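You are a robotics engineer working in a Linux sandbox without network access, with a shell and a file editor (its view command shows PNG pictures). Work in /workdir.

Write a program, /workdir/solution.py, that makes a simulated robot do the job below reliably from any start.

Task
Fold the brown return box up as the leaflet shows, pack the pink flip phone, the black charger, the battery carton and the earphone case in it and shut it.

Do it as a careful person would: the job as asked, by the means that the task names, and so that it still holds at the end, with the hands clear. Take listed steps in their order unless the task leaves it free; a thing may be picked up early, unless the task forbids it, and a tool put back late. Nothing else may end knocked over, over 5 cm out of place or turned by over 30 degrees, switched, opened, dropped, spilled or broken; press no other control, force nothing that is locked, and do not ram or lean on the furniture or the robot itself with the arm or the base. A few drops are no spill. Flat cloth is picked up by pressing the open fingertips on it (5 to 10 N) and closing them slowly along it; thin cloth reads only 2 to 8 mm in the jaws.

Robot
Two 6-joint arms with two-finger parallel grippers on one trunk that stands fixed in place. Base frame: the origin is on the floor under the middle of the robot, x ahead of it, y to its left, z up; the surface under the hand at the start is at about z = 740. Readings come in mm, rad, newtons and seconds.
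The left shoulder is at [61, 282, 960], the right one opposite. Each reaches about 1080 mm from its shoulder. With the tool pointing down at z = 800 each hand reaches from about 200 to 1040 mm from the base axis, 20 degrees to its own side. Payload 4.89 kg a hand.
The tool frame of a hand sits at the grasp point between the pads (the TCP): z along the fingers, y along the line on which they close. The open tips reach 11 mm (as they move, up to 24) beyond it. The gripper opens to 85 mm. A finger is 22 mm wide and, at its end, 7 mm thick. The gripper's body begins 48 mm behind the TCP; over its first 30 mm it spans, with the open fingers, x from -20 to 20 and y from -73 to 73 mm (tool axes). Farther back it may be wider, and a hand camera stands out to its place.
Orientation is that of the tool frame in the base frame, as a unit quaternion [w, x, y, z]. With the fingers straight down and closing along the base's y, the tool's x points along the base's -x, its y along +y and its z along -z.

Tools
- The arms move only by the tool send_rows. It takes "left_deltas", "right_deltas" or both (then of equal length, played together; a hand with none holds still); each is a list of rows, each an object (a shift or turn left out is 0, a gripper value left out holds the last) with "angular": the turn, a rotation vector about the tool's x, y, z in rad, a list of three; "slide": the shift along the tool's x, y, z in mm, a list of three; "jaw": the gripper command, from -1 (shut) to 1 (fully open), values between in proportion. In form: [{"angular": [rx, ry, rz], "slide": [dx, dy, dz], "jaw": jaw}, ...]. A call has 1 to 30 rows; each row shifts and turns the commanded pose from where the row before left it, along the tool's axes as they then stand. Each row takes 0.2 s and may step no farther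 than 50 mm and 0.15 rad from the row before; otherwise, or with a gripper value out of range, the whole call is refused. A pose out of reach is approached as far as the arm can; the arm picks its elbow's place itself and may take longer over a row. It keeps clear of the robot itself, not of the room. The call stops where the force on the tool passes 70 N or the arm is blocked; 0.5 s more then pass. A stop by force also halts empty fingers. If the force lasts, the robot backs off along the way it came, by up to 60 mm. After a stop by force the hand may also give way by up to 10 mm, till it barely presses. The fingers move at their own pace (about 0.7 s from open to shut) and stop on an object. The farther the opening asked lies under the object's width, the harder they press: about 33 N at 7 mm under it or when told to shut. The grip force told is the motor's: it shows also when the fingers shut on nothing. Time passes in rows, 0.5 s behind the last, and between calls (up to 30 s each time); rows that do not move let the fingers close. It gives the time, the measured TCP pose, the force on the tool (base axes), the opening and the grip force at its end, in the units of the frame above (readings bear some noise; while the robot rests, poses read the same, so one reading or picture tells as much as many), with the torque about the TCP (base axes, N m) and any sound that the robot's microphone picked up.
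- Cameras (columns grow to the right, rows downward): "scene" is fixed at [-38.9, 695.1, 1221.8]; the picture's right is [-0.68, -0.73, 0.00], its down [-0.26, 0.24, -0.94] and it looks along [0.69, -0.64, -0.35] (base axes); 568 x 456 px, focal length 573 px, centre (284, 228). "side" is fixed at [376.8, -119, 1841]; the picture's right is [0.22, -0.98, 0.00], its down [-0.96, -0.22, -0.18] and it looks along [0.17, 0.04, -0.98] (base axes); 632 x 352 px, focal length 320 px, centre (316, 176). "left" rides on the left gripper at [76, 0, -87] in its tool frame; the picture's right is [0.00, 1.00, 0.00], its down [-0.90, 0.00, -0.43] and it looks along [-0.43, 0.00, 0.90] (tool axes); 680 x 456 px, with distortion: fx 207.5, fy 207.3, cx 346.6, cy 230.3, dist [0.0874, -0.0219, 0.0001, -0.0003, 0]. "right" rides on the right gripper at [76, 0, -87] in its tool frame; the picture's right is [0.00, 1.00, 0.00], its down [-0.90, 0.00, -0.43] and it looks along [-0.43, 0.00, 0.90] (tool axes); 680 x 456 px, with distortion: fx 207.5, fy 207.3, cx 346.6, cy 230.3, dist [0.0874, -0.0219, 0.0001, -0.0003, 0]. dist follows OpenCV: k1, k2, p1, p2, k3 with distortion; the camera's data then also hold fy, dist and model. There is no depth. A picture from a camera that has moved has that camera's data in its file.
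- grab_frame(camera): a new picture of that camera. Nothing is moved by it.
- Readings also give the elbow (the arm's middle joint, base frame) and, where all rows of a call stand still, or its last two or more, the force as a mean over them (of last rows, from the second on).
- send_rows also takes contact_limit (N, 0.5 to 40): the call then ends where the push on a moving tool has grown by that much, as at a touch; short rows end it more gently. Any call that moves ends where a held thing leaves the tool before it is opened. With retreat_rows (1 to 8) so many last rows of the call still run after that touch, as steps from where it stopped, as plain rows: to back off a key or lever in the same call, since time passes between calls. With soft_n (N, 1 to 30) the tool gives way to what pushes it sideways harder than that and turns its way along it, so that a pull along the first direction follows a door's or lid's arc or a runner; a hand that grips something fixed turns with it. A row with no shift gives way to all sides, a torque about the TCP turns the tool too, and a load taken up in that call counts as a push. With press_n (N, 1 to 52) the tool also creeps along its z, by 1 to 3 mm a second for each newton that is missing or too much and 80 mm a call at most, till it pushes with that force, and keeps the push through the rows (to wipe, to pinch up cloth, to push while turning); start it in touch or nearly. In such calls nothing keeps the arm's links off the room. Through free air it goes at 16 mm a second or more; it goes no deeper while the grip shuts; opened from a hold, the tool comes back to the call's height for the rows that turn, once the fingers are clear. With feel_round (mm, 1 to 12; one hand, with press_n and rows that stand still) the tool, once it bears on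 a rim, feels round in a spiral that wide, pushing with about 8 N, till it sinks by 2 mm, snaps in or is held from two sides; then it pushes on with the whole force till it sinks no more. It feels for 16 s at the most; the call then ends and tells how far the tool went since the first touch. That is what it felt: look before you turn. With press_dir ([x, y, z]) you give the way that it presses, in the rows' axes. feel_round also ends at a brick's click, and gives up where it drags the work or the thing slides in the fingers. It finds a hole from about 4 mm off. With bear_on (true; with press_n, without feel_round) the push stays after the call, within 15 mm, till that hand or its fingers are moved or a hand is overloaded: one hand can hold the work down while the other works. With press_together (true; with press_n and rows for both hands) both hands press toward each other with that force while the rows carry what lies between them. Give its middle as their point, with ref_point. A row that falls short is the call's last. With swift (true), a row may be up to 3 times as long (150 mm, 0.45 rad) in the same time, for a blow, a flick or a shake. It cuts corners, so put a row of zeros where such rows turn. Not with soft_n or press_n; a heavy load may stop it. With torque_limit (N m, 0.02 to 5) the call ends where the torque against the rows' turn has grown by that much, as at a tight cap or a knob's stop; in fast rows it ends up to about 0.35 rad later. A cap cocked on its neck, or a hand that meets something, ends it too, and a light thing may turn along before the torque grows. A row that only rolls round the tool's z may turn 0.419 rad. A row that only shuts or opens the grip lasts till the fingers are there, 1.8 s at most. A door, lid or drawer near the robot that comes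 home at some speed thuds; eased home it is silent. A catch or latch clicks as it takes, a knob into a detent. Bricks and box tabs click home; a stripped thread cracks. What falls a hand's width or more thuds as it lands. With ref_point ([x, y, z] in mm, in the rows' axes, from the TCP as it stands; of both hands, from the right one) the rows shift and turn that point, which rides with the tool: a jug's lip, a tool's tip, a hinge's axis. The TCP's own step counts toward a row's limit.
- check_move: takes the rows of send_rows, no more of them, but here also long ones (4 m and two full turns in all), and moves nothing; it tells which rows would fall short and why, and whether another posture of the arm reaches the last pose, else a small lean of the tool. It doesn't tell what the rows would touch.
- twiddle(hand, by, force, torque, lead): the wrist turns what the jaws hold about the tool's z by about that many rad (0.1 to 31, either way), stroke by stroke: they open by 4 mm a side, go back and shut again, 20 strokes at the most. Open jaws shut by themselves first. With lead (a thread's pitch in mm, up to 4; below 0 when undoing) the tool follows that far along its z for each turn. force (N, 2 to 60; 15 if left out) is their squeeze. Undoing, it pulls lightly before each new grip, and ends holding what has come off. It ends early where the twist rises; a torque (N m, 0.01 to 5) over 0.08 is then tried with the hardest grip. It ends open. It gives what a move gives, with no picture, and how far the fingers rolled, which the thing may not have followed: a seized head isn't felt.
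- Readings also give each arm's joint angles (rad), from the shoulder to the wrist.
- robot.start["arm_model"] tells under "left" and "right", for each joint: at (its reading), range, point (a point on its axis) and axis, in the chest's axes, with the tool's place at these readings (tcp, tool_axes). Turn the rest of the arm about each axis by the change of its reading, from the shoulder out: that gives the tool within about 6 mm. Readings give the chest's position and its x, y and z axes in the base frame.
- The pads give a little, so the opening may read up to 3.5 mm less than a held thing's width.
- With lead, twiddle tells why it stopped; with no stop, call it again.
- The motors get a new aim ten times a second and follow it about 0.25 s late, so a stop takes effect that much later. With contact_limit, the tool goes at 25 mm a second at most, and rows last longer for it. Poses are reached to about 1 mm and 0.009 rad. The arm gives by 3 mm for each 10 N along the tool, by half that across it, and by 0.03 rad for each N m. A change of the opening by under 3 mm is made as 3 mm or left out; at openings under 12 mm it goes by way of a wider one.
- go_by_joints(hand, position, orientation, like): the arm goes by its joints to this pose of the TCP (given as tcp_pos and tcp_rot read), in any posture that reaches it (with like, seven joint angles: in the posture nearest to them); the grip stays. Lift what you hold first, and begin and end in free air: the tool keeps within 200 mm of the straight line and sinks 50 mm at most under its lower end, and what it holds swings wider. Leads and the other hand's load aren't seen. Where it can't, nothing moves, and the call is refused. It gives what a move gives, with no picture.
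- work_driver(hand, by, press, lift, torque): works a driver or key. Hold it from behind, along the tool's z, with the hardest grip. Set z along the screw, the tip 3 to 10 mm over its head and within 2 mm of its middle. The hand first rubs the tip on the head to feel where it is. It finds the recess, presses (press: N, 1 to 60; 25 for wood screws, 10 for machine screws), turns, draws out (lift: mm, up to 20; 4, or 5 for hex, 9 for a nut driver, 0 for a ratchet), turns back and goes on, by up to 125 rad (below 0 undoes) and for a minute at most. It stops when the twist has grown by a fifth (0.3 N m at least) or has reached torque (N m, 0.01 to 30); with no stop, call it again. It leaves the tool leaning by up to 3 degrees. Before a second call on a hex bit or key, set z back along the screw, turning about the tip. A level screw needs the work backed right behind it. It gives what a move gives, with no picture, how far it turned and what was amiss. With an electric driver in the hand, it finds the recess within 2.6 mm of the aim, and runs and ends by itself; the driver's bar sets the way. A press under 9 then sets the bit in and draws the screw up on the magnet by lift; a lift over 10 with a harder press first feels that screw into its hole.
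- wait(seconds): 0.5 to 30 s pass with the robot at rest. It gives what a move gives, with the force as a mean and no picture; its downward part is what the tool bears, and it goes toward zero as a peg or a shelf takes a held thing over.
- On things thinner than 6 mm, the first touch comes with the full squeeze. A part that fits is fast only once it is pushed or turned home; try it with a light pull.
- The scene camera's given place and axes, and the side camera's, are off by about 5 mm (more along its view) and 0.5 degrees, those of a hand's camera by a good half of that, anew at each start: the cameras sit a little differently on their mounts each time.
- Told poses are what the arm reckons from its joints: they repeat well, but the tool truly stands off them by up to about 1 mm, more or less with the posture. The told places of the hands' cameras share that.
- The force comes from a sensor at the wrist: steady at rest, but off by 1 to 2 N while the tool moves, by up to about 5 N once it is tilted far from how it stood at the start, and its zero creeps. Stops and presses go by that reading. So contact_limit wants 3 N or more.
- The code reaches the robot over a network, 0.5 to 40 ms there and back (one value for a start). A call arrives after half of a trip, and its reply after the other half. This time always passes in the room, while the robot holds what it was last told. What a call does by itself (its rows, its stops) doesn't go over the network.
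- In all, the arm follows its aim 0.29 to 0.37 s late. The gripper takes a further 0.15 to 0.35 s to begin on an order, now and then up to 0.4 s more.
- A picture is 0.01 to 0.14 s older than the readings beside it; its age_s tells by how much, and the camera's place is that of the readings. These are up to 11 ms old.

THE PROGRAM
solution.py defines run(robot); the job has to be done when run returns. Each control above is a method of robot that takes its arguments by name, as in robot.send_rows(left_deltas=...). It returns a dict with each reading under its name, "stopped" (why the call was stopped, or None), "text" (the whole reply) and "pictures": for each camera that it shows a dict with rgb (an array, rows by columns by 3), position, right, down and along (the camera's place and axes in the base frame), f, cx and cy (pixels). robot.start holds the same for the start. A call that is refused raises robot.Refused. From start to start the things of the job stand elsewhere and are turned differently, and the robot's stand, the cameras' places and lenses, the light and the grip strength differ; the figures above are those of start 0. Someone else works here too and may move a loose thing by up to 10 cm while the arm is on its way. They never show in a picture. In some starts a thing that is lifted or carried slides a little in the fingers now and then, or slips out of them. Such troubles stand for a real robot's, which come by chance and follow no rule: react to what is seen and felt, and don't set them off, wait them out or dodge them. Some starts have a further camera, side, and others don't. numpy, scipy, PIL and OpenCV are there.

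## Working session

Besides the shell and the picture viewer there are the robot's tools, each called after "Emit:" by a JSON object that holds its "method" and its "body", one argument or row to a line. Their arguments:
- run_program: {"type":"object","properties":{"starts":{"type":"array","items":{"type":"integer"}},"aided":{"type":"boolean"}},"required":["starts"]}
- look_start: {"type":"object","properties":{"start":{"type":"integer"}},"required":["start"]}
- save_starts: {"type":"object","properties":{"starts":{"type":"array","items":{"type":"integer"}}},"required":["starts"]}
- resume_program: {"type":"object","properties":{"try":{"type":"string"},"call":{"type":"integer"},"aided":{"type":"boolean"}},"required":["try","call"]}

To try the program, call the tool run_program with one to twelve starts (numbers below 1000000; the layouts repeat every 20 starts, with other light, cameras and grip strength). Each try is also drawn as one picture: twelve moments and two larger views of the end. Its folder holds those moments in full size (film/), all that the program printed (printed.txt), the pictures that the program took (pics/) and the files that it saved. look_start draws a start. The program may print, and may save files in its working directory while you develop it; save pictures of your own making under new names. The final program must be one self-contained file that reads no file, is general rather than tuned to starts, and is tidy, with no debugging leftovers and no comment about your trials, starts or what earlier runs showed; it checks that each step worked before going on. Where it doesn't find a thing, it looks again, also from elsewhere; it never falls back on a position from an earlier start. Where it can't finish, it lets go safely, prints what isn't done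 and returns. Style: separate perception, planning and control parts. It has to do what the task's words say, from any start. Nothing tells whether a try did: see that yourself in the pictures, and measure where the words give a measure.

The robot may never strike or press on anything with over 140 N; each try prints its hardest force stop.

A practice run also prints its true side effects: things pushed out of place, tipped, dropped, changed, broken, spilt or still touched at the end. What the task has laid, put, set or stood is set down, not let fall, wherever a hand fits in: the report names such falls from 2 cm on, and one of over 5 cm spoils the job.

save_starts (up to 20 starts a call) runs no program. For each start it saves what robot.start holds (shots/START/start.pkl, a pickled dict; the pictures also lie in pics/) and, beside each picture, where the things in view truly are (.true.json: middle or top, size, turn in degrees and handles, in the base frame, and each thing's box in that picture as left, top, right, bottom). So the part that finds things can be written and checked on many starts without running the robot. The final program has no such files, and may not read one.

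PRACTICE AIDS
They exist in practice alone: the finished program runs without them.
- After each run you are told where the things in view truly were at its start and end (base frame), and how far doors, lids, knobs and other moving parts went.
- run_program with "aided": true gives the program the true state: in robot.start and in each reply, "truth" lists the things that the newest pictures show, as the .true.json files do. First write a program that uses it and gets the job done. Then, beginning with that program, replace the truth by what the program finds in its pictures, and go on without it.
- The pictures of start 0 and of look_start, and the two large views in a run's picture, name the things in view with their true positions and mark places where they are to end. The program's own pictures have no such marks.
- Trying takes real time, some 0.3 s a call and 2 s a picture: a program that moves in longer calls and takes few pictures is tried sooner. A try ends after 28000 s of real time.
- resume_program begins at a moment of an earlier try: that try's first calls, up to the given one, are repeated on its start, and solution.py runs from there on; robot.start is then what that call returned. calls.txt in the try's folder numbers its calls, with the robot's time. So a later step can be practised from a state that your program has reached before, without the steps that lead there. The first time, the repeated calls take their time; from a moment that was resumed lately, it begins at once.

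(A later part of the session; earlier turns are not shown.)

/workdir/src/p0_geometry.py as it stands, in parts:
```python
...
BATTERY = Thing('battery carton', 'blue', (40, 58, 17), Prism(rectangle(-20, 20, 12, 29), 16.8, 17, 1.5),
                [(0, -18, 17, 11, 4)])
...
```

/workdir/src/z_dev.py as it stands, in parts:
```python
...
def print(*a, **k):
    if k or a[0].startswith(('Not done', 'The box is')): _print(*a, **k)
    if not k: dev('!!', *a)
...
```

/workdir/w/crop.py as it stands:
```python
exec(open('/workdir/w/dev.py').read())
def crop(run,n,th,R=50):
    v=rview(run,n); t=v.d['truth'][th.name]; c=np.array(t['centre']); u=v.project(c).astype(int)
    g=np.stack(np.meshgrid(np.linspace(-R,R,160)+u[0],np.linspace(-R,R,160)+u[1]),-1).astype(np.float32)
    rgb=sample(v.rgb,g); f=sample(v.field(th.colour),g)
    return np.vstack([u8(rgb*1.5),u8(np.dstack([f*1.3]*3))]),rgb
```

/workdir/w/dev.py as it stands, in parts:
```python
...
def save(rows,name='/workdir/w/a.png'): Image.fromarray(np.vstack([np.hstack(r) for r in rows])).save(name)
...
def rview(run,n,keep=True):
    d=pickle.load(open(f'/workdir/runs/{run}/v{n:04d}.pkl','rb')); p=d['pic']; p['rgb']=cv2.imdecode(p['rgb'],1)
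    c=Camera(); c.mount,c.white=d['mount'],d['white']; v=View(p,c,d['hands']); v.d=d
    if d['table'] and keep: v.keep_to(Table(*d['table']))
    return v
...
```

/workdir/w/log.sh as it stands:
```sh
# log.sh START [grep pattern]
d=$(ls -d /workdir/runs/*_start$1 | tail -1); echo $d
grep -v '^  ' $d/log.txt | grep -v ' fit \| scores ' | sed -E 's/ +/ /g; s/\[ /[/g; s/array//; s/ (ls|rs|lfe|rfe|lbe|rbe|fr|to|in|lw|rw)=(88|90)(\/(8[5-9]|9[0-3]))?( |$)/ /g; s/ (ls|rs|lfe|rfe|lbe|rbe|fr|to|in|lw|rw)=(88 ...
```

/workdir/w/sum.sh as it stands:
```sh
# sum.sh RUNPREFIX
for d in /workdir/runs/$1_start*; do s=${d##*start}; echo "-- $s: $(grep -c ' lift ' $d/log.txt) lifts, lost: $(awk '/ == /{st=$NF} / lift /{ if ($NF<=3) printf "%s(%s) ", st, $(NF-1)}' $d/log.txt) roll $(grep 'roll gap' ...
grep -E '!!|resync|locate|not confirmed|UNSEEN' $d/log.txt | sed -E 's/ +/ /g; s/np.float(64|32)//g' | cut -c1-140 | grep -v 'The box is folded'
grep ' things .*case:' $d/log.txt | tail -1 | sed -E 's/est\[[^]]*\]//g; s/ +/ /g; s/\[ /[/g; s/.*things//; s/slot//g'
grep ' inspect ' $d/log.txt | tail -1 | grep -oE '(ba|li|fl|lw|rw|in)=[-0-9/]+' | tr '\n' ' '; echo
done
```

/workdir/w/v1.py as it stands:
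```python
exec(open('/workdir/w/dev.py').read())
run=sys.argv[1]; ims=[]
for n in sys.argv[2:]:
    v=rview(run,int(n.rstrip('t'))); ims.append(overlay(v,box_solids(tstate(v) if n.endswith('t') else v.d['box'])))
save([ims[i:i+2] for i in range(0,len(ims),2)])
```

Emit:
{"method": "run_program", "body": {
  "starts": [56,70,78,63,62,64,65,68],
  "aided": true
}}

```text
start 56: the program ran to its end; ended at 696 s after 425 calls; force stops 0; side effects: none; picture: runs/034_start56/film.png
truly, at the start (base frame, mm): brown return box middle [612.0, 42.0, 741.0], turned -145.0 degrees; pink flip phone middle [463.0, 335.0, 749.0], turned -178.0 degrees; brown return box inside top [613.0, 41.0, 743.0], turned -145.0 degrees; black charger middle [632.0, 309.0, 751.0], turned -10.0 degrees; battery carton middle [420.0, -152.0, 748.0], turned 139.0 degrees; earphone case middle [528.0, -170.0, 750.0], turned -76.0 degrees; brown return box left front ear middle [652.0, 181.0, 741.0], turned to -0.0 degrees (shut 90.0, open 0.0); brown return box inner wall middle [533.0, 155.0, 741.0], turned to 0.0 degrees (shut 90.0, open 0.0); brown return box wall top middle [547.0, 135.0, 741.0], turned to -0.0 degrees (shut 90.0, open 0.0); brown return box front wall middle [561.0, 115.0, 741.0], turned to -0.0 degrees (shut 90.0, open 0.0); brown return box right back ear middle [570.0, -94.0, 741.0], turned to 0.0 degrees (shut 90.0, open 0.0); brown return box left side middle [704.0, 107.0, 741.0], turned to 0.0 degrees (shut 90.0, open 0.0); brown return box right lid wing middle [628.0, -159.0, 741.0], turned to 0.0 degrees (shut 90.0, open 0.0); brown return box right side middle [519.0, -23.0, 741.0], turned to 0.0 degrees (shut 90.0, open 0.0);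 leaflet middle [929.0, 289.0, 873.0], turned -86.0 degrees; brown return box back wall middle [663.0, -30.0, 741.0], turned to -0.0 degrees (shut 90.0, open 0.0)
truly, at the end (base frame, mm): brown return box middle [504.0, 45.0, 741.0], turned -92.0 degrees; pink flip phone middle [489.0, 77.0, 752.0], turned 178.0 degrees; brown return box inside top [506.0, 45.0, 743.0], turned -92.0 degrees; black charger middle [481.0, -3.0, 754.0], turned -1.0 degrees; battery carton middle [536.0, 83.0, 751.0], turned 178.0 degrees; earphone case middle [530.0, 2.0, 753.0], turned -107.0 degrees; ferrite rod middle [584.0, -635.0, 754.0], turned -90.0 degrees; blue charging lead middle [656.0, 635.0, 742.0]; square speaker middle [711.0, -629.0, 777.0], turned -90.0 degrees; brown return box left side middle [507.0, 136.0, 763.0], turned to 90.1 degrees (shut 90.0, open 0.0); brown return box left lid wing middle [512.0, 132.0, 765.0], turned to 89.4 degrees (shut 90.0, open 0.0); brown return box left front ear middle [443.0, 111.0, 763.0], turned to 89.5 degrees (shut 90.0, open 0.0); brown return box left back ear middle [570.0, 110.0, 763.0], turned to 89.4 degrees (shut 90.0, open 0.0); blue pin plug middle [750.0, 609.0, 744.0], turned -90.0 degrees; radio parts board middle [620.0, -727.0, 757.0], turned -90.0 degrees; amplifier board middle [704.0, -713.0, 783.0], turned -90.0 degrees
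truly, parts that move: brown return box left front ear turns from 90 (shut) to 0 (open) degrees: -0 at the start, -57.2 to 169.5 on the way, 89.5 at the end; brown return box inner wall turns from 90 (shut) to 0 (open) degrees: 0 at the start, -0.7 to 108.8 on the way, 88.8 at the end; brown return box wall top turns from 90 (shut) to 0 (open) degrees: -0 at the start, -0.2 to 98.4 on the way, 90.3 at the end; brown return box front wall turns from 90 (shut) to 0 (open) degrees: -0 at the start, -0 to 90.7 on the way, 89.3 at the end; brown return box right back ear turns from 90 (shut) to 0 (open) degrees: 0 at the start, -54.2 to 168.2 on the way, 89.4 at the end; brown return box left side turns from 90 (shut) to 0 (open) degrees: 0 at the start, 0 to 154.2 on the way, 90.1 at the end; brown return box right lid wing turns from 90 (shut) to 0 (open) degrees: 0 at the start, 0 to 155 on the way, 88.9 at the end; brown return box right side turns from 90 (shut) to 0 (open) degrees: 0 at the start, 0 to 153.4 on the way, 90 at the end
The box is folded, packed and shut.
425 calls 696 s

start 70: the program ran to its end; ended at 100 s after 91 calls; force stops 0; side effects: none; picture: runs/034_start70/film.png
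truly, at the start (base frame, mm): brown return box middle [665.0, -103.0, 741.0], turned -113.0 degrees; pink flip phone middle [802.0, 153.0, 749.0], turned -56.0 degrees; brown return box inside top [666.0, -104.0, 743.0], turned -113.0 degrees; black charger middle [608.0, 115.0, 751.0], turned 163.0 degrees; battery carton middle [469.0, -249.0, 748.0], turned 173.0 degrees; earphone case middle [579.0, -288.0, 750.0], turned 46.0 degrees; brown return box left front ear middle [625.0, 36.0, 741.0], turned to -0.0 degrees (shut 90.0, open 0.0); brown return box left side middle [708.0, 1.0, 741.0], turned to 0.0 degrees (shut 90.0, open 0.0); brown return box right back ear middle [702.0, -241.0, 741.0], turned to 0.0 degrees (shut 90.0, open 0.0); brown return box right side middle [621.0, -207.0, 741.0], turned to 0.0 degrees (shut 90.0, open 0.0); brown return box right lid wing middle [785.0, -265.0, 741.0], turned to 0.0 degrees (shut 90.0, open 0.0); leaflet middle [986.0, 200.0, 873.0], turned -87.0 degrees; brown return box left back ear middle [789.0, -33.0, 741.0], turned to 0.0 degrees (shut 90.0, open 0.0); brown return box inner wall middle [538.0, -50.0, 741.0], turned to 0.0 degrees (shut 90.0, open 0.0); brown return box wall top middle [560.0, -59.0, 741.0], turned to -0.0 degrees (shut 90.0, open 0.0); brown return box front wall middle [583.0, -69.0, 741.0], turned to -0.0 degrees (shut 90.0, open 0.0)
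truly, at the end (base frame, mm): brown return box middle [665.0, -103.0, 741.0], turned -113.0 degrees; pink flip phone middle [802.0, 153.0, 749.0], turned -56.0 degrees; brown return box inside top [666.0, -104.0, 743.0], turned -113.0 degrees; black charger middle [608.0, 115.0, 751.0], turned 163.0 degrees; battery carton middle [469.0, -249.0, 748.0], turned 173.0 degrees; earphone case middle [579.0, -288.0, 750.0], turned 46.0 degrees; blue charging lead middle [706.0, 535.0, 742.0]; brown return box right side middle [621.0, -207.0, 741.0], turned to 0.0 degrees (shut 90.0, open 0.0); brown return box right front ear middle [538.0, -172.0, 741.0], turned to -0.0 degrees (shut 90.0, open 0.0); brown return box right back ear middle [702.0, -241.0, 741.0], turned to 0.0 degrees (shut 90.0, open 0.0); yellow charging lead middle [706.0, 645.0, 742.0]; blue pin plug middle [800.0, 509.0, 744.0], turned -90.0 degrees; ferrite rod middle [634.0, -735.0, 754.0], turned -90.0 degrees; blue wide plug middle [796.0, 561.0, 744.0], turned -90.0 degrees; brown return box right lid wing middle [785.0, -265.0, 741.0], turned to 0.0 degrees (shut 90.0, open 0.0); yellow pin plug middle [800.0, 619.0, 744.0], turned -90.0 degrees
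truly, parts that move: brown return box left front ear turns from 90 (shut) to 0 (open) degrees: -0 at the start, -0 to -0 on the way, -0 at the end; brown return box left side turns from 90 (shut) to 0 (open) degrees: 0 at the start, 0 to 0 on the way, 0 at the end; brown return box right back ear turns from 90 (shut) to 0 (open) degrees: 0 at the start, 0 to 0 on the way, 0 at the end; brown return box right side turns from 90 (shut) to 0 (open) degrees: 0 at the start, 0 to 0 on the way, 0 at the end; brown return box right lid wing turns from 90 (shut) to 0 (open) degrees: 0 at the start, 0 to 0 on the way, 0 at the end; brown return box left back ear turns from 90 (shut) to 0 (open) degrees: 0 at the start, 0 to 0 on the way, 0 at the end; brown return box inner wall turns from 90 (shut) to 0 (open) degrees: 0 at the start, 0 to 0 on the way, 0 at the end; brown return box wall top turns from 90 (shut) to 0 (open) degrees: -0 at the start, -0 to -0 on the way, -0 at the end
Not done: finding the box and the things
91 calls 100 s

start 78: the program ran to its end; ended at 634 s after 382 calls; force stops 0; side effects: none; picture: runs/034_start78/film.png
truly, at the start (base frame, mm): brown return box middle [497.0, -150.0, 741.0], turned -74.0 degrees; pink flip phone middle [432.0, 180.0, 749.0], turned -72.0 degrees; brown return box inside top [498.0, -149.0, 743.0], turned -74.0 degrees; black charger middle [562.0, 163.0, 751.0], turned 78.0 degrees; battery carton middle [675.0, -352.0, 748.0], turned -161.0 degrees; earphone case middle [512.0, -347.0, 750.0], turned 100.0 degrees; brown return box right back ear middle [612.0, -233.0, 741.0], turned to 0.0 degrees (shut 90.0, open 0.0); leaflet middle [891.0, 144.0, 873.0], turned -88.0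 degrees; brown return box right side middle [528.0, -258.0, 741.0], turned to 0.0 degrees (shut 90.0, open 0.0); brown return box left lid wing middle [635.0, -2.0, 741.0], turned to 0.0 degrees (shut 90.0, open 0.0); brown return box right lid wing middle [692.0, -200.0, 741.0], turned to 0.0 degrees (shut 90.0, open 0.0); brown return box left back ear middle [549.0, -17.0, 741.0], turned to 0.0 degrees (shut 90.0, open 0.0); brown return box right front ear middle [442.0, -283.0, 741.0], turned to -0.0 degrees (shut 90.0, open 0.0); brown return box left side middle [465.0, -41.0, 741.0], turned to 0.0 degrees (shut 90.0, open 0.0); brown return box lid flap middle [736.0, -79.0, 741.0], turned to 0.0 degrees (shut 90.0, open 0.0); brown return box back wall middle [581.0, -125.0, 741.0], turned to -0.0 degrees (shut 90.0, open 0.0)
truly, at the end (base frame, mm): brown return box middle [450.0, -68.0, 741.0], turned -92.0 degrees; pink flip phone middle [434.0, -35.0, 752.0], turned 178.0 degrees; brown return box inside top [451.0, -69.0, 743.0], turned -92.0 degrees; black charger middle [428.0, -117.0, 754.0], turned -2.0 degrees; battery carton middle [481.0, -31.0, 751.0], turned 178.0 degrees; earphone case middle [473.0, -112.0, 753.0], turned 83.0 degrees; blue charging lead middle [606.0, 485.0, 742.0]; yellow charging lead middle [606.0, 595.0, 742.0]; blue pin plug middle [700.0, 459.0, 744.0], turned -90.0 degrees; blue wide plug middle [696.0, 511.0, 744.0], turned -90.0 degrees; brown return box right side middle [447.0, -160.0, 763.0], turned to 89.6 degrees (shut 90.0, open 0.0); brown return box right lid wing middle [452.0, -156.0, 765.0], turned to 89.5 degrees (shut 90.0, open 0.0); yellow pin plug middle [700.0, 569.0, 744.0], turned -90.0 degrees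; brown return box right back ear middle [511.0, -138.0, 763.0], turned to 89.5 degrees (shut 90.0, open 0.0); yellow wide plug middle [696.0, 621.0, 744.0], turned -90.0 degrees; brown return box right front ear middle [384.0, -131.0, 763.0], turned to 89.5 degrees (shut 90.0, open 0.0)
truly, parts that move: brown return box right back ear turns from 90 (shut) to 0 (open) degrees: 0 at the start, -56.2 to 168.7 on the way, 89.5 at the end; brown return box right side turns from 90 (shut) to 0 (open) degrees: 0 at the start, 0 to 153.8 on the way, 89.6 at the end; brown return box left lid wing turns from 90 (shut) to 0 (open) degrees: 0 at the start, 0 to 156.5 on the way, 89.6 at the end; brown return box right lid wing turns from 90 (shut) to 0 (open) degrees: 0 at the start, 0 to 156.5 on the way, 89.5 at the end; brown return box left back ear turns from 90 (shut) to 0 (open) degrees: 0 at the start, -53.1 to 168.8 on the way, 89.5 at the end; brown return box right front ear turns from 90 (shut) to 0 (open) degrees: -0 at the start, -56.2 to 169.2 on the way, 89.5 at the end; brown return box left side turns from 90 (shut) to 0 (open) degrees: 0 at the start, 0 to 153 on the way, 89.6 at the end; brown return box lid flap turns from 90 (shut) to 0 (open) degrees: 0 at the start, 0 to 101.8 on the way, 84.1 at the end
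The box is folded, packed and shut.
382 calls 634 s

start 63: the program ran to its end; ended at 686 s after 412 calls; force stops 0; side effects: none; picture: runs/034_start63/film.png
truly, at the start (base frame, mm): brown return box middle [593.0, -94.0, 741.0], turned -78.0 degrees; pink flip phone middle [503.0, 123.0, 749.0], turned 143.0 degrees; brown return box inside top [594.0, -94.0, 743.0], turned -78.0 degrees; black charger middle [689.0, 173.0, 751.0], turned 68.0 degrees; battery carton middle [494.0, -314.0, 748.0], turned -58.0 degrees; earphone case middle [646.0, -293.0, 750.0], turned -115.0 degrees; brown return box right front ear middle [527.0, -223.0, 741.0], turned to -0.0 degrees (shut 90.0, open 0.0); brown return box left back ear middle [656.0, 34.0, 741.0], turned to 0.0 degrees (shut 90.0, open 0.0); brown return box left side middle [570.0, 17.0, 741.0], turned to 0.0 degrees (shut 90.0, open 0.0); brown return box left lid wing middle [743.0, 41.0, 741.0], turned to 0.0 degrees (shut 90.0, open 0.0); brown return box right side middle [615.0, -205.0, 741.0], turned to 0.0 degrees (shut 90.0, open 0.0); brown return box left front ear middle [482.0, -2.0, 741.0], turned to -0.0 degrees (shut 90.0, open 0.0); brown return box inner wall middle [458.0, -122.0, 741.0], turned to 0.0 degrees (shut 90.0, open 0.0); brown return box wall top middle [482.0, -117.0, 741.0], turned to -0.0 degrees (shut 90.0, open 0.0); brown return box front wall middle [506.0, -112.0, 741.0], turned to -0.0 degrees (shut 90.0, open 0.0); brown return box back wall middle [679.0, -77.0, 741.0], turned to -0.0 degrees (shut 90.0, open 0.0)
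truly, at the end (base frame, mm): brown return box middle [557.0, -66.0, 741.0], turned -92.0 degrees; pink flip phone middle [541.0, -37.0, 752.0], turned -3.0 degrees; brown return box inside top [559.0, -66.0, 743.0], turned -92.0 degrees; black charger middle [535.0, -115.0, 754.0], turned -2.0 degrees; battery carton middle [589.0, -30.0, 751.0], turned -3.0 degrees; earphone case middle [580.0, -110.0, 753.0], turned -132.0 degrees; blue charging lead middle [706.0, 485.0, 742.0]; brown return box right side middle [553.0, -158.0, 763.0], turned to 89.5 degrees (shut 90.0, open 0.0); brown return box right lid wing middle [558.0, -154.0, 766.0], turned to 88.0 degrees (shut 90.0, open 0.0); yellow charging lead middle [706.0, 595.0, 742.0]; brown return box right front ear middle [491.0, -128.0, 763.0], turned to 89.5 degrees (shut 90.0, open 0.0); brown return box right back ear middle [618.0, -136.0, 763.0], turned to 89.3 degrees (shut 90.0, open 0.0); blue pin plug middle [800.0, 459.0, 744.0], turned -90.0 degrees; blue wide plug middle [796.0, 511.0, 744.0], turned -90.0 degrees; brown return box wall top middle [494.0, -64.0, 784.0], turned to 91.2 degrees (shut 90.0, open 0.0); brown return box lid middle [564.0, -67.0, 782.0], turned to 94.8 degrees (shut 90.0, open 0.0)
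truly, parts that move: brown return box right front ear turns from 90 (shut) to 0 (open) degrees: -0 at the start, -45.3 to 169.6 on the way, 89.5 at the end; brown return box left back ear turns from 90 (shut) to 0 (open) degrees: 0 at the start, -51.7 to 169.1 on the way, 89.3 at the end; brown return box left side turns from 90 (shut) to 0 (open) degrees: 0 at the start, 0 to 152.3 on the way, 89.5 at the end; brown return box left lid wing turns from 90 (shut) to 0 (open) degrees: 0 at the start, 0 to 154.9 on the way, 88.4 at the end; brown return box right side turns from 90 (shut) to 0 (open) degrees: 0 at the start, 0 to 150.9 on the way, 89.5 at the end; brown return box left front ear turns from 90 (shut) to 0 (open) degrees: -0 at the start, -51.7 to 168.8 on the way, 89.5 at the end; brown return box inner wall turns from 90 (shut) to 0 (open) degrees: 0 at the start, -0.8 to 106.7 on the way, 87.9 at the end; brown return box wall top turns from 90 (shut) to 0 (open) degrees: -0 at the start, -0.3 to 98.4 on the way, 91.2 at the end
The box is folded, packed and shut.
412 calls 686 s

start 62: the program ran to its end; ended at 740 s after 440 calls; force stops 0; side effects: none; picture: runs/034_start62/film.png
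truly, at the start (base frame, mm): brown return box middle [643.0, -77.0, 741.0], turned -105.0 degrees; pink flip phone middle [764.0, 265.0, 749.0], turned 132.0 degrees; brown return box inside top [644.0, -78.0, 743.0], turned -105.0 degrees; black charger middle [699.0, 158.0, 751.0], turned 164.0 degrees; battery carton middle [586.0, -261.0, 748.0], turned 131.0 degrees; earphone case middle [667.0, -282.0, 750.0], turned -67.0 degrees; brown return box left side middle [672.0, 32.0, 741.0], turned to 0.0 degrees (shut 90.0, open 0.0); brown return box left front ear middle [585.0, 55.0, 741.0], turned to -0.0 degrees (shut 90.0, open 0.0); brown return box left back ear middle [757.0, 9.0, 741.0], turned to 0.0 degrees (shut 90.0, open 0.0); brown return box right back ear middle [697.0, -209.0, 741.0], turned to 0.0 degrees (shut 90.0, open 0.0); brown return box front wall middle [557.0, -54.0, 741.0], turned to -0.0 degrees (shut 90.0, open 0.0); brown return box right lid wing middle [783.0, -222.0, 741.0], turned to 0.0 degrees (shut 90.0, open 0.0); brown return box wall top middle [533.0, -48.0, 741.0], turned to -0.0 degrees (shut 90.0, open 0.0); brown return box right side middle [613.0, -187.0, 741.0], turned to 0.0 degrees (shut 90.0, open 0.0); brown return box left lid wing middle [837.0, -24.0, 741.0], turned to 0.0 degrees (shut 90.0, open 0.0); brown return box inner wall middle [510.0, -41.0, 741.0], turned to 0.0 degrees (shut 90.0, open 0.0)
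truly, at the end (base frame, mm): brown return box middle [564.0, -65.0, 741.0], turned -93.0 degrees; pink flip phone middle [548.0, -34.0, 752.0], turned -3.0 degrees; brown return box inside top [565.0, -65.0, 743.0], turned -93.0 degrees; black charger middle [541.0, -112.0, 754.0], turned 178.0 degrees; battery carton middle [595.0, -29.0, 751.0], turned 177.0 degrees; earphone case middle [586.0, -108.0, 753.0], turned -85.0 degrees; blue charging lead middle [706.0, 535.0, 742.0]; brown return box right side middle [559.0, -157.0, 763.0], turned to 89.5 degrees (shut 90.0, open 0.0); brown return box right lid wing middle [564.0, -153.0, 767.0], turned to 88.2 degrees (shut 90.0, open 0.0); brown return box right front ear middle [497.0, -127.0, 763.0], turned to 89.5 degrees (shut 90.0, open 0.0); brown return box right back ear middle [624.0, -136.0, 763.0], turned to 89.4 degrees (shut 90.0, open 0.0); yellow charging lead middle [706.0, 645.0, 742.0]; blue pin plug middle [800.0, 509.0, 744.0], turned -90.0 degrees; ferrite rod middle [634.0, -735.0, 754.0], turned -90.0 degrees; brown return box wall top middle [500.0, -62.0, 785.0], turned to 87.6 degrees (shut 90.0, open 0.0); blue wide plug middle [796.0, 561.0, 744.0], turned -90.0 degrees
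truly, parts that move: brown return box left side turns from 90 (shut) to 0 (open) degrees: 0 at the start, 0 to 151.6 on the way, 89.5 at the end; brown return box left front ear turns from 90 (shut) to 0 (open) degrees: -0 at the start, -47.7 to 169.7 on the way, 89.5 at the end; brown return box left back ear turns from 90 (shut) to 0 (open) degrees: 0 at the start, -47.7 to 168.6 on the way, 89.4 at the end; brown return box right back ear turns from 90 (shut) to 0 (open) degrees: 0 at the start, -47.5 to 168.1 on the way, 89.4 at the end; brown return box front wall turns from 90 (shut) to 0 (open) degrees: -0 at the start, -0 to 90.8 on the way, 89.3 at the end; brown return box right lid wing turns from 90 (shut) to 0 (open) degrees: 0 at the start, 0 to 152.8 on the way, 88.2 at the end; brown return box wall top turns from 90 (shut) to 0 (open) degrees: -0 at the start, -0.5 to 98.5 on the way, 87.6 at the end; brown return box right side turns from 90 (shut) to 0 (open) degrees: 0 at the start, 0 to 151.3 on the way, 89.5 at the end
The box is folded, packed and shut.
440 calls 740 s

start 64: the program ran to its end; ended at 714 s after 439 calls; force stops 0; side effects: none; picture: runs/034_start64/film.png
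truly, at the start (base frame, mm): brown return box middle [573.0, 24.0, 741.0], turned -96.0 degrees; pink flip phone middle [640.0, 222.0, 749.0], turned -145.0 degrees; brown return box inside top [574.0, 24.0, 743.0], turned -96.0 degrees; black charger middle [512.0, 358.0, 751.0], turned -141.0 degrees; battery carton middle [521.0, -263.0, 748.0], turned 43.0 degrees; earphone case middle [741.0, -177.0, 750.0], turned -84.0 degrees; brown return box right lid wing middle [735.0, -97.0, 741.0], turned to 0.0 degrees (shut 90.0, open 0.0); brown return box right back ear middle [648.0, -98.0, 741.0], turned to 0.0 degrees (shut 90.0, open 0.0); brown return box right side middle [560.0, -89.0, 741.0], turned to 0.0 degrees (shut 90.0, open 0.0); brown return box left front ear middle [495.0, 146.0, 741.0], turned to -0.0 degrees (shut 90.0, open 0.0); brown return box left side middle [585.0, 136.0, 741.0], turned to 0.0 degrees (shut 90.0, open 0.0); brown return box lid middle [743.0, 5.0, 741.0], turned to -0.0 degrees (shut 90.0, open 0.0); brown return box back wall middle [660.0, 14.0, 741.0], turned to -0.0 degrees (shut 90.0, open 0.0); brown return box left back ear middle [672.0, 127.0, 741.0], turned to 0.0 degrees (shut 90.0, open 0.0); brown return box lid flap middle [821.0, -3.0, 741.0], turned to 0.0 degrees (shut 90.0, open 0.0); brown return box front wall middle [485.0, 33.0, 741.0], turned to -0.0 degrees (shut 90.0, open 0.0)
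truly, at the end (base frame, mm): brown return box middle [505.0, 26.0, 741.0], turned -92.0 degrees; pink flip phone middle [489.0, 58.0, 752.0], turned 178.0 degrees; brown return box inside top [507.0, 26.0, 743.0], turned -92.0 degrees; black charger middle [482.0, -24.0, 754.0], turned 178.0 degrees; battery carton middle [537.0, 63.0, 751.0], turned -2.0 degrees; earphone case middle [530.0, -16.0, 753.0], turned -116.0 degrees; ferrite rod middle [584.0, -635.0, 754.0], turned -90.0 degrees; blue charging lead middle [656.0, 635.0, 742.0]; square speaker middle [711.0, -629.0, 777.0], turned -90.0 degrees; brown return box left side middle [509.0, 118.0, 763.0], turned to 89.9 degrees (shut 90.0, open 0.0); brown return box left lid wing middle [514.0, 113.0, 766.0], turned to 88.6 degrees (shut 90.0, open 0.0); brown return box left front ear middle [444.0, 93.0, 763.0], turned to 89.5 degrees (shut 90.0, open 0.0); blue pin plug middle [750.0, 609.0, 744.0], turned -90.0 degrees; radio parts board middle [620.0, -727.0, 757.0], turned -90.0 degrees; amplifier board middle [704.0, -713.0, 783.0], turned -90.0 degrees; brown return box left back ear middle [571.0, 91.0, 763.0], turned to 89.3 degrees (shut 90.0, open 0.0)
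truly, parts that move: brown return box right lid wing turns from 90 (shut) to 0 (open) degrees: 0 at the start, 0 to 155.7 on the way, 88.5 at the end; brown return box right back ear turns from 90 (shut) to 0 (open) degrees: 0 at the start, -50.5 to 168.6 on the way, 89.3 at the end; brown return box right side turns from 90 (shut) to 0 (open) degrees: 0 at the start, 0 to 152 on the way, 89.6 at the end; brown return box left front ear turns from 90 (shut) to 0 (open) degrees: -0 at the start, -55.9 to 168.8 on the way, 89.5 at the end; brown return box left side turns from 90 (shut) to 0 (open) degrees: 0 at the start, 0 to 153.8 on the way, 89.9 at the end; brown return box lid turns from 90 (shut) to 0 (open) degrees: -0 at the start, -2 to 95.3 on the way, 95.3 at the end; brown return box back wall turns from 90 (shut) to 0 (open) degrees: -0 at the start, -0.2 to 90.6 on the way, 87.2 at the end; brown return box left back ear turns from 90 (shut) to 0 (open) degrees: 0 at the start, -55.8 to 168.6 on the way, 89.3 at the end
The box is folded, packed and shut.
439 calls 714 s

start 65: the program ran to its end; ended at 737 s after 487 calls; force stops 0; side effects: none; picture: runs/034_start65/film.png
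truly, at the start (base frame, mm): brown return box middle [597.0, 1.0, 741.0], turned -104.0 degrees; pink flip phone middle [461.0, 195.0, 749.0], turned 25.0 degrees; brown return box inside top [599.0, 1.0, 743.0], turned -104.0 degrees; black charger middle [729.0, 246.0, 751.0], turned 93.0 degrees; battery carton middle [575.0, -186.0, 748.0], turned -7.0 degrees; earphone case middle [562.0, -277.0, 750.0], turned -102.0 degrees; brown return box left front ear middle [537.0, 133.0, 741.0], turned to -0.0 degrees (shut 90.0, open 0.0); brown return box left side middle [625.0, 111.0, 741.0], turned to 0.0 degrees (shut 90.0, open 0.0); brown return box wall top middle [487.0, 29.0, 741.0], turned to -0.0 degrees (shut 90.0, open 0.0); brown return box front wall middle [511.0, 23.0, 741.0], turned to -0.0 degrees (shut 90.0, open 0.0); brown return box inner wall middle [463.0, 35.0, 741.0], turned to 0.0 degrees (shut 90.0, open 0.0); brown return box left back ear middle [709.0, 89.0, 741.0], turned to 0.0 degrees (shut 90.0, open 0.0); brown return box right side middle [569.0, -109.0, 741.0], turned to 0.0 degrees (shut 90.0, open 0.0); brown return box right back ear middle [654.0, -130.0, 741.0], turned to 0.0 degrees (shut 90.0, open 0.0); brown return box right front ear middle [482.0, -86.0, 741.0], turned to -0.0 degrees (shut 90.0, open 0.0); brown return box back wall middle [682.0, -21.0, 741.0], turned to -0.0 degrees (shut 90.0, open 0.0)
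truly, at the end (base frame, mm): brown return box middle [507.0, 1.0, 741.0], turned -92.0 degrees; pink flip phone middle [491.0, 32.0, 752.0], turned -2.0 degrees; brown return box inside top [509.0, 1.0, 743.0], turned -92.0 degrees; black charger middle [485.0, -48.0, 754.0], turned -2.0 degrees; battery carton middle [538.0, 37.0, 751.0], turned -2.0 degrees; earphone case middle [532.0, -42.0, 753.0], turned -119.0 degrees; blue charging lead middle [656.0, 585.0, 742.0]; ferrite rod middle [584.0, -685.0, 754.0], turned -90.0 degrees; blue pin plug middle [750.0, 559.0, 744.0], turned -90.0 degrees; square speaker middle [711.0, -679.0, 777.0], turned -90.0 degrees; yellow charging lead middle [656.0, 695.0, 742.0]; blue wide plug middle [746.0, 611.0, 744.0], turned -90.0 degrees; brown return box left side middle [511.0, 93.0, 763.0], turned to 89.7 degrees (shut 90.0, open 0.0); brown return box right side middle [504.0, -90.0, 763.0], turned to 89.7 degrees (shut 90.0, open 0.0); brown return box left lid wing middle [515.0, 89.0, 766.0], turned to 87.7 degrees (shut 90.0, open 0.0); brown return box right lid wing middle [509.0, -86.0, 766.0], turned to 87.5 degrees (shut 90.0, open 0.0)
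truly, parts that move: brown return box left front ear turns from 90 (shut) to 0 (open) degrees: -0 at the start, -50.7 to 168.9 on the way, 89.5 at the end; brown return box left side turns from 90 (shut) to 0 (open) degrees: 0 at the start, 0 to 152.3 on the way, 89.7 at the end; brown return box wall top turns from 90 (shut) to 0 (open) degrees: -0 at the start, -0.7 to 98.4 on the way, 90.1 at the end; brown return box front wall turns from 90 (shut) to 0 (open) degrees: -0 at the start, -0 to 90.7 on the way, 89.3 at the end; brown return box inner wall turns from 90 (shut) to 0 (open) degrees: 0 at the start, -1.2 to 107.9 on the way, 88.9 at the end; brown return box left back ear turns from 90 (shut) to 0 (open) degrees: 0 at the start, -50.7 to 168.7 on the way, 89.3 at the end; brown return box right side turns from 90 (shut) to 0 (open) degrees: 0 at the start, 0 to 151.6 on the way, 89.7 at the end; brown return box right back ear turns from 90 (shut) to 0 (open) degrees: 0 at the start, -49.2 to 171.5 on the way, 89.3 at the end
The box is folded, packed and shut.
487 calls 737 s

start 68: the program ran to its end; ended at 712 s after 440 calls; force stops 0; side effects: none; picture: runs/034_start68/film.png
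truly, at the start (base frame, mm): brown return box middle [541.0, 76.0, 741.0], turned -106.0 degrees; pink flip phone middle [443.0, 295.0, 749.0], turned 162.0 degrees; brown return box inside top [542.0, 76.0, 743.0], turned -106.0 degrees; black charger middle [745.0, 216.0, 751.0], turned 93.0 degrees; battery carton middle [403.0, -82.0, 748.0], turned 103.0 degrees; earphone case middle [555.0, -210.0, 750.0], turned -93.0 degrees; leaflet middle [898.0, 349.0, 873.0], turned -91.0 degrees; brown return box right back ear middle [594.0, -56.0, 741.0], turned to 0.0 degrees (shut 90.0, open 0.0); brown return box right side middle [510.0, -33.0, 741.0], turned to 0.0 degrees (shut 90.0, open 0.0); brown return box right lid wing middle [680.0, -70.0, 741.0], turned to 0.0 degrees (shut 90.0, open 0.0); brown return box right front ear middle [423.0, -8.0, 741.0], turned to -0.0 degrees (shut 90.0, open 0.0); brown return box back wall middle [625.0, 52.0, 741.0], turned to -0.0 degrees (shut 90.0, open 0.0); brown return box lid middle [705.0, 29.0, 741.0], turned to -0.0 degrees (shut 90.0, open 0.0); brown return box left back ear middle [656.0, 161.0, 741.0], turned to 0.0 degrees (shut 90.0, open 0.0); brown return box front wall middle [456.0, 100.0, 741.0], turned to -0.0 degrees (shut 90.0, open 0.0); brown return box left side middle [571.0, 185.0, 741.0], turned to 0.0 degrees (shut 90.0, open 0.0)
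truly, at the end (base frame, mm): brown return box middle [454.0, 79.0, 741.0], turned -92.0 degrees; pink flip phone middle [437.0, 111.0, 752.0], turned -2.0 degrees; brown return box inside top [456.0, 79.0, 743.0], turned -92.0 degrees; black charger middle [431.0, 29.0, 754.0], turned -2.0 degrees; battery carton middle [486.0, 116.0, 751.0], turned -2.0 degrees; earphone case middle [479.0, 36.0, 753.0], turned -124.0 degrees; ferrite rod middle [534.0, -585.0, 754.0], turned -90.0 degrees; square speaker middle [661.0, -579.0, 777.0], turned -90.0 degrees; brown return box left side middle [457.0, 171.0, 763.0], turned to 89.5 degrees (shut 90.0, open 0.0); brown return box left lid wing middle [462.0, 166.0, 766.0], turned to 89.1 degrees (shut 90.0, open 0.0); amplifier board middle [654.0, -663.0, 783.0], turned -90.0 degrees; radio parts board middle [570.0, -677.0, 757.0], turned -90.0 degrees; brown return box left back ear middle [519.0, 144.0, 763.0], turned to 89.3 degrees (shut 90.0, open 0.0); brown return box left front ear middle [393.0, 145.0, 763.0], turned to 89.5 degrees (shut 90.0, open 0.0); blue charging lead middle [606.0, 685.0, 742.0]; blue pin plug middle [700.0, 659.0, 744.0], turned -90.0 degrees
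truly, parts that move: brown return box right back ear turns from 90 (shut) to 0 (open) degrees: 0 at the start, -53.1 to 168.6 on the way, 89.3 at the end; brown return box right side turns from 90 (shut) to 0 (open) degrees: 0 at the start, 0 to 153.1 on the way, 89.5 at the end; brown return box right lid wing turns from 90 (shut) to 0 (open) degrees: 0 at the start, 0 to 154.4 on the way, 89.1 at the end; brown return box right front ear turns from 90 (shut) to 0 (open) degrees: -0 at the start, -53.2 to 169.2 on the way, 89.5 at the end; brown return box back wall turns from 90 (shut) to 0 (open) degrees: -0 at the start, -0.1 to 90.6 on the way, 87.2 at the end; brown return box lid turns from 90 (shut) to 0 (open) degrees: -0 at the start, -2 to 95 on the way, 95 at the end; brown return box left back ear turns from 90 (shut) to 0 (open) degrees: 0 at the start, -57.6 to 168 on the way, 89.3 at the end; brown return box front wall turns from 90 (shut) to 0 (open) degrees: -0 at the start, -0 to 90.7 on the way, 89.3 at the end
The box is folded, packed and shut.
440 calls 712 s
```

```bash
cd /workdir && bash w/sum.sh 034
```

```text
-- 56: 12 lifts, lost:  roll 9.2   [ 0. -3877. -5129. -5598. -3583. -1553. -417.]
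[21 24s] not confirmed battery carton
[351 578s] resync left 2.8 0.007 0.8
[356 583s] not confirmed battery carton
[375 616s] resync right 3.2 0.008 1.2
 phone: [0.6 -0.1] z752 charger: [-0.7 -0.3] z754 carton: [-1.1 -0.8] z751 case: [-0.9 0.5] z753
in=90/89 ba=89/87 li=91/96 fl=88/84 lw=90/89 rw=90/89 
-- 62: 14 lifts, lost: flap(True)  roll 17.3 9.1   [ 0. -4143. -5539. -6022. -3931. -1686. -418.]
[21 25s] not confirmed battery carton
[192 314s] !! stand up and lock the front wall: the inner wall does not lie against the front wall
[366 623s] resync left 2.7 0.006 1.7
[371 628s] not confirmed battery carton
 phone: [1.9 -0.6] z752 charger: [-2.4 1.4] z754 carton: [0.4 -0.4] z751 case: [-1.3 -0.8] z753
in=90/92 ba=89/87 li=91/95 fl=88/85 lw=90/88 rw=90/88 
-- 63: 16 lifts, lost: wing(True) flap(True)  roll 9.7   [ 0. -4466. -5869. -6200. -3943. -1704. -448.]
 phone: [2.6 -1. ] z752 charger: [-0.7 -0.3] z754 carton: [-0.1 -0.8] z751 case: [0.2 -2.5] z753
in=90/88 ba=89/87 li=91/95 fl=88/85 lw=90/88 rw=90/88 
-- 64: 18 lifts, lost: wing(True) wing(True) flap(True)  roll 9.6   [ 0. -3438. -4683. -5191. -3427. -1536. -408.]
[370 598s] not confirmed battery carton
[407 664s] resync right 2.5 0.011 0.5
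[439 714s] resync right 2.9 0.007 0.6
 phone: [0.6 -0.1] z752 charger: [0.3 -0.3] z754 carton: [-0.1 -0.8] z751 case: [-0.9 -0.5] z753
in=90/88 ba=89/87 li=91/95 fl=88/84 lw=90/89 rw=90/88 
-- 65: 12 lifts, lost:  roll 9.3   [ 0. -3551. -4791. -5353. -3420. -1530. -395.]
[52 64s] locate battery carton {'x': (654.9371953650556), 'y': (-248.5200373415927), 'yaw': (-6.834454506350195), 'z': 0.0, 'seen': True}
[71 88s] locate battery carton {'x': (654.3611751003615), 'y': (-248.58847105363503), 'yaw': (-6.7536083182435185), 'z': 0.0, 'seen': True}
[306 451s] locate battery carton {'x': (655.007144657406), 'y': (-249.37504295602596), 'yaw': (-6.511955150860624), 'z': 0.0, 'seen': True}
[314 459s] !! raise the flap: the battery carton is not in the fingers
 phone: [1.6 -0.1] z752 charger: [0.2 0.7] z754 carton: [0.9 -0.8] z751 case: [1.1 1.5] z753
in=90/89 ba=89/87 li=91/95 fl=88/84 lw=90/88 rw=90/88 
-- 68: 12 lifts, lost:  roll 9.6   [ 0. -3912. -5224. -5751. -3702. -1603. -394.]
[35 47s] locate black charger None
 phone: [1.6 -1.1] z752 charger: [1.3 -0.2] z754 carton: [0.9 -0.8] z751 case: [0.1 0.5] z753
in=90/89 ba=89/87 li=91/95 fl=88/84 lw=90/89 rw=90/89 
-- 70: 0 lifts, lost:  roll   [0.]
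[15 14s] !! find the box and the things: the box was moved
[30 31s] !! find the box and the things: the box was moved
[45 47s] !! find the box and the things: the box was moved
[60 62s] !! find the box and the things: the box was moved
[75 78s] !! find the box and the things: the box was moved
[79 84s] resync left 3.3 0.008 1.0
[79 84s] resync right 2.7 0.004 0.7
[90 95s] !! find the box and the things: the box was moved
[91 100s] !! Not done: finding the box and the things

-- 78: 12 lifts, lost:  roll 9.2   [ 0. -3694. -5011. -5635. -3688. -1645. -436.]
 phone: [-0.4 -0.1] z752 charger: [0.2 0.7] z754 carton: [-0.1 -0.8] z751 case: [1.2 -1.5] z753
in=90/90 ba=89/87 li=91/95 fl=88/84 lw=90/90 rw=90/90 
```

```bash
cd /workdir && grep -E 'fit|find_every' runs/034_start70/log.txt | head -5 | cut -c1-150; bash w/log.sh 65 'OFF|locate|grip|down|!!|== raise the (flap|left side)' | head -30 | cut -c1-110; sed -n '/== stand up/,/== raise the left wing/p' runs/034_start62/log.txt | grep -v ' fit ' | sed -E 's/ +/ /g; s/\[ /[/g; s/stopped in (row [0-9]+) \((.)[^:]*: the held.*/STOP \1 \2/; s/(ls|rs|lfe|rfe|lbe|rbe)=[0-9\/]+ ?//g; s/array//; s/ send//' | cut -c1-110 | grep -E '^ #(18[0-9]|19[0-2]) |inspect|confirm|scores \[.{9}'; python3 w/v1.py 034_start70 14t 15t
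```

```text
[15 14s]    fit 0.47 209 [0.3 0.3 0.1]
[15 14s]    fit 0.48 218 [0.3 0.3 0.1]
[15 14s] find_everything [ 659.7 -106.9 -112.8] ('err', array([-5.3, -3.9,  0.2]))
[30 31s]    fit 0.46 208 [0.3 0.3 0.1]
[30 31s]    fit 0.46 209 [0.4 0.3 0.1]
/workdir/runs/034_start65
[15 12s] == raise the left side
[24 26s] grip pink flip phone 44.1 21.5
[27 31s] down pink flip phone -0.4 [0.5 -0.3 0.6]
[41 50s] grip battery carton 58.0 18.0
[44 55s] down battery carton 0.1 [0.3 -0.1 0.5]
[49 60s] things carton OFF[5.1 39.7]
[52 64s] locate battery carton {'x': np.float64(654.9371953650556), 'y': np.float64(-248.5200373415927), 'yaw'
[60 74s] grip battery carton 58.0 17.9
[63 78s] down battery carton 0.2 [0.1 0.2 0.8]
[68 83s] things carton OFF[4.4 39.8]
[71 88s] locate battery carton {'x': np.float64(654.3611751003615), 'y': np.float64(-248.58847105363503), 'yaw
[79 96s] grip battery carton 58.0 18.5
[82 100s] down battery carton 0.2 [0.2 0.3 0.5]
[164 222s] things charger OFF[-9.8 -1.6]
[212 300s] things charger OFF[-8.3 -7.5]
[253 369s] things charger OFF[-9.9 -1.3]
[303 445s] things carton OFF[4.5 40. ]
[303 445s] == raise the flap
[306 451s] locate battery carton {'x': np.float64(655.007144657406), 'y': np.float64(-249.37504295602596), 'ya
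[314 459s] grip battery carton 54.5 0.1
[314 459s] !! raise the flap: the battery carton is not in the fingers
[318 465s] things phone OFF[1.9 -7.2]
[327 482s] grip battery carton 58.0 18.8
[330 486s] down battery carton -0.0 [0.3 0.4 0.2]
[387 579s] grip pink flip phone 44.1 21.1
[392 588s] down pink flip phone 0.6 [0.6 -0.4 1.2]
[406 609s] grip black charger 36.0 18.9
[411 620s] down black charger 1.6 [0.8 -0.6 0.7]
[425 639s] grip battery carton 58.0 18.2
[167 266s] confirm_box [563.7 -68.6 -90.1] ('err', ([1.7, 0.4, -0.1])) 
[180 294s] confirm_box [565.8 -68.1 -90.2] ('err', ([-0.2, 0.9, -0.2])) fr=50/50 to=33/32 
 #181 l:[1. 0.2 1.4] g53.5 r:[-1.4 -0.9 27.4] g42.0 
 #182 l:[-0.5 0.1 1.5] g53.3 r:[-1.6 -0.8 27.7] g42.0 
 #183 l:[-0.2 1.7 5.4] g54.0 r:[-1.5 -0.8 27.3] g42.0 
 #184 l:[-1.1 0. 5.8] g38.4 r:[-1.4 -0.9 27.9] g42.0 
 #185 l:[1.3 0.5 7. ] g35.3 r:[-1.2 -0.9 27. ] g42.0 
 #186 l:[-0.8 0.9 6.4] g27.6 r:[-1.1 -1.3 27.4] g42.0 
 #187 l:[0.8 -1.7 4.7] g25.2 r:[-1.3 -1.1 27.2] g42.0 
 #188 l:[3.1 -0.5 3.8] g23.5 r:[-1.4 -0.7 27.4] g42.0 
 #189 l:[4.1 -0.2 4. ] g20.9 r:[-1.6 -0.9 27.4] g42.0 
 #190 l:[7.1 -2.9 2.9] g18.0 r:[-2. -0.7 28. ] g42.0 
 #191 l:[6.4 -2.7 3.2] g17.5 r:[-2.1 -0.3 27.6] g42.0 
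 #192 wait l:[5.4 -2.7 3.5] g17.3 r:[-2. -0.3 27.7] g42.0 
[199 327s] scores [-6750. -5574. -5707. -5791. -6130. -393. 0. -2333.]
[199 327s] inspect [565.3 -68.7 -90. ] ('err', ([-0.7, 0.3, -0. ])) fr=52/52 to=55/56 in=50/52 
[205 337s] confirm_box [565.9 -67.9 -90.2] ('err', ([-0.1, 1.1, -0.2])) fr=52/52 to=55/56 in=50/52 
[227 375s] scores [0. -11119. -11744. -12453. -12819. -8022. -7652. -4277.]
[227 375s] inspect [565.9 -68.3 -90.2] ('err', ([-0.1, 0.7, -0.2])) fr=90/89 to=90/88 in=90/92 
```

View /workdir/w/a.png

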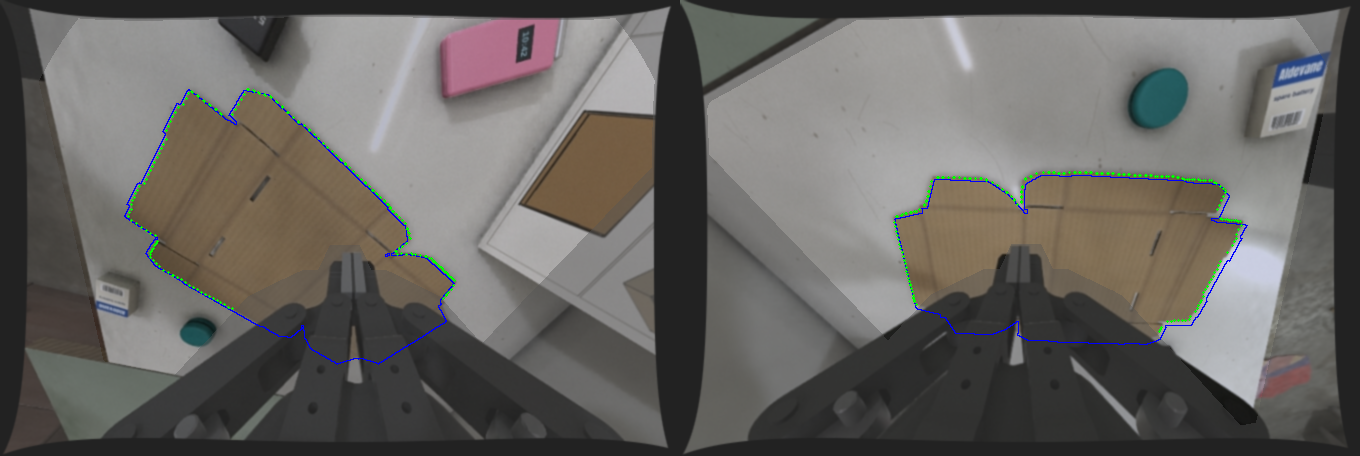

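```bash
cd /workdir && cat > /tmp/v.py <<'EOF'
exec(open('/workdir/w/crop.py').read())
ims=[]
for n in (48,49,302,303,306,308,311,318):
    try: v=rview('034_start65',n)
    except FileNotFoundError: print(n,'none'); continue
    t=v.d['truth']['battery carton']; print(n,t['centre'],t['yaw'],{k:round(float(x)) for k,x in v.d['things']['battery carton'].items()},v.d['hands'][0][0],v.d['hands'][1][0])
    ims.append(crop('034_start65',n,BATTERY,70)[0][:160])
for r,n in (('034_start56',21),('034_start62',21)):
    ims.append(crop(r,n,BATTERY,90)[0][:160])
save([ims])
EOF
python3 /tmp/v.py; sed -n '/^\[306 /,/^\[314 /p' runs/034_start65/log.txt | cut -c1-100 | tail -8
```

```text
48 [655.0, -248.0, 748.0] -7.0 {'x': 654, 'y': -248, 'yaw': -7, 'z': 0, 'seen': 1} [672.6  89.  914.4] [672.1 -89.  913.8]
49 [655.0, -248.0, 748.0] -7.0 {'x': 654, 'y': -248, 'yaw': -7, 'z': 0, 'seen': 1} [672.6  89.  914.4] [672.1 -89.  913.8]
302 [655.0, -248.0, 748.0] -7.0 {'x': 655, 'y': -249, 'yaw': -6, 'z': 0, 'seen': 1} [685.6  88.1 914.4] [685.6 -92.3 914.8]
303 [655.0, -248.0, 748.0] -7.0 {'x': 655, 'y': -249, 'yaw': -6, 'z': 0, 'seen': 1} [685.6  88.1 914.4] [685.6 -92.3 914.8]
306 [655.0, -248.0, 748.0] -7.0 {'x': 660, 'y': -208, 'yaw': 174, 'z': 0, 'seen': 1} [ 479.4  430.2 1000.1] [ 713.8 -208.4  880.2]
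308 [655.0, -248.0, 748.0] -7.0 {'x': 655, 'y': -249, 'yaw': -7, 'z': 0, 'seen': 1} [ 479.2  430.4 1000.2] [ 708.9 -249.   880. ]
311 [656.0, -247.0, 749.0] -7.0 {'x': 655, 'y': -249, 'yaw': -7, 'z': 0, 'seen': 1} [ 479.2  430.4 1000.2] [ 654.3 -250.   809.8]
318 [706.0, -192.0, 748.0] -6.0 {'x': 655, 'y': -249, 'yaw': -7, 'z': 0, 'seen': 1} [735.9  89.9 915.1] [735.8 -90.9 914.1]
[306 451s] locate battery carton {'x': np.float64(655.007144657406), 'y': np.float64(-249.3750429560
   #307 send l:[ 0.3 -0.3  0.1] g0.0 r:[ 0.1  0.4 -0.7] g85.3  
   #309 send l:[ 0.4 -0.1  0.3] g0.0 r:[0.3 0.6 0.1] g74.5  
   #310 send l:[ 0.6 -0.2  0.2] g0.0 r:[-0.2  0.4 -0.1] g74.5  
   #312 send l:[ 0.7 -0.2  0.5] g0.0 r:[-0.1  0.6 -0.1] g74.5  
   #313 send l:[ 0.7 -0.2  0.3] g0.0 r:[ 0.2  0.3 -0.2] g74.5  
   #314 send l:[0.7 0.  0.5] g0.0 r:[0.  0.3 0. ] g54.5  
[314 459s] grip battery carton 54.5 0.1
```

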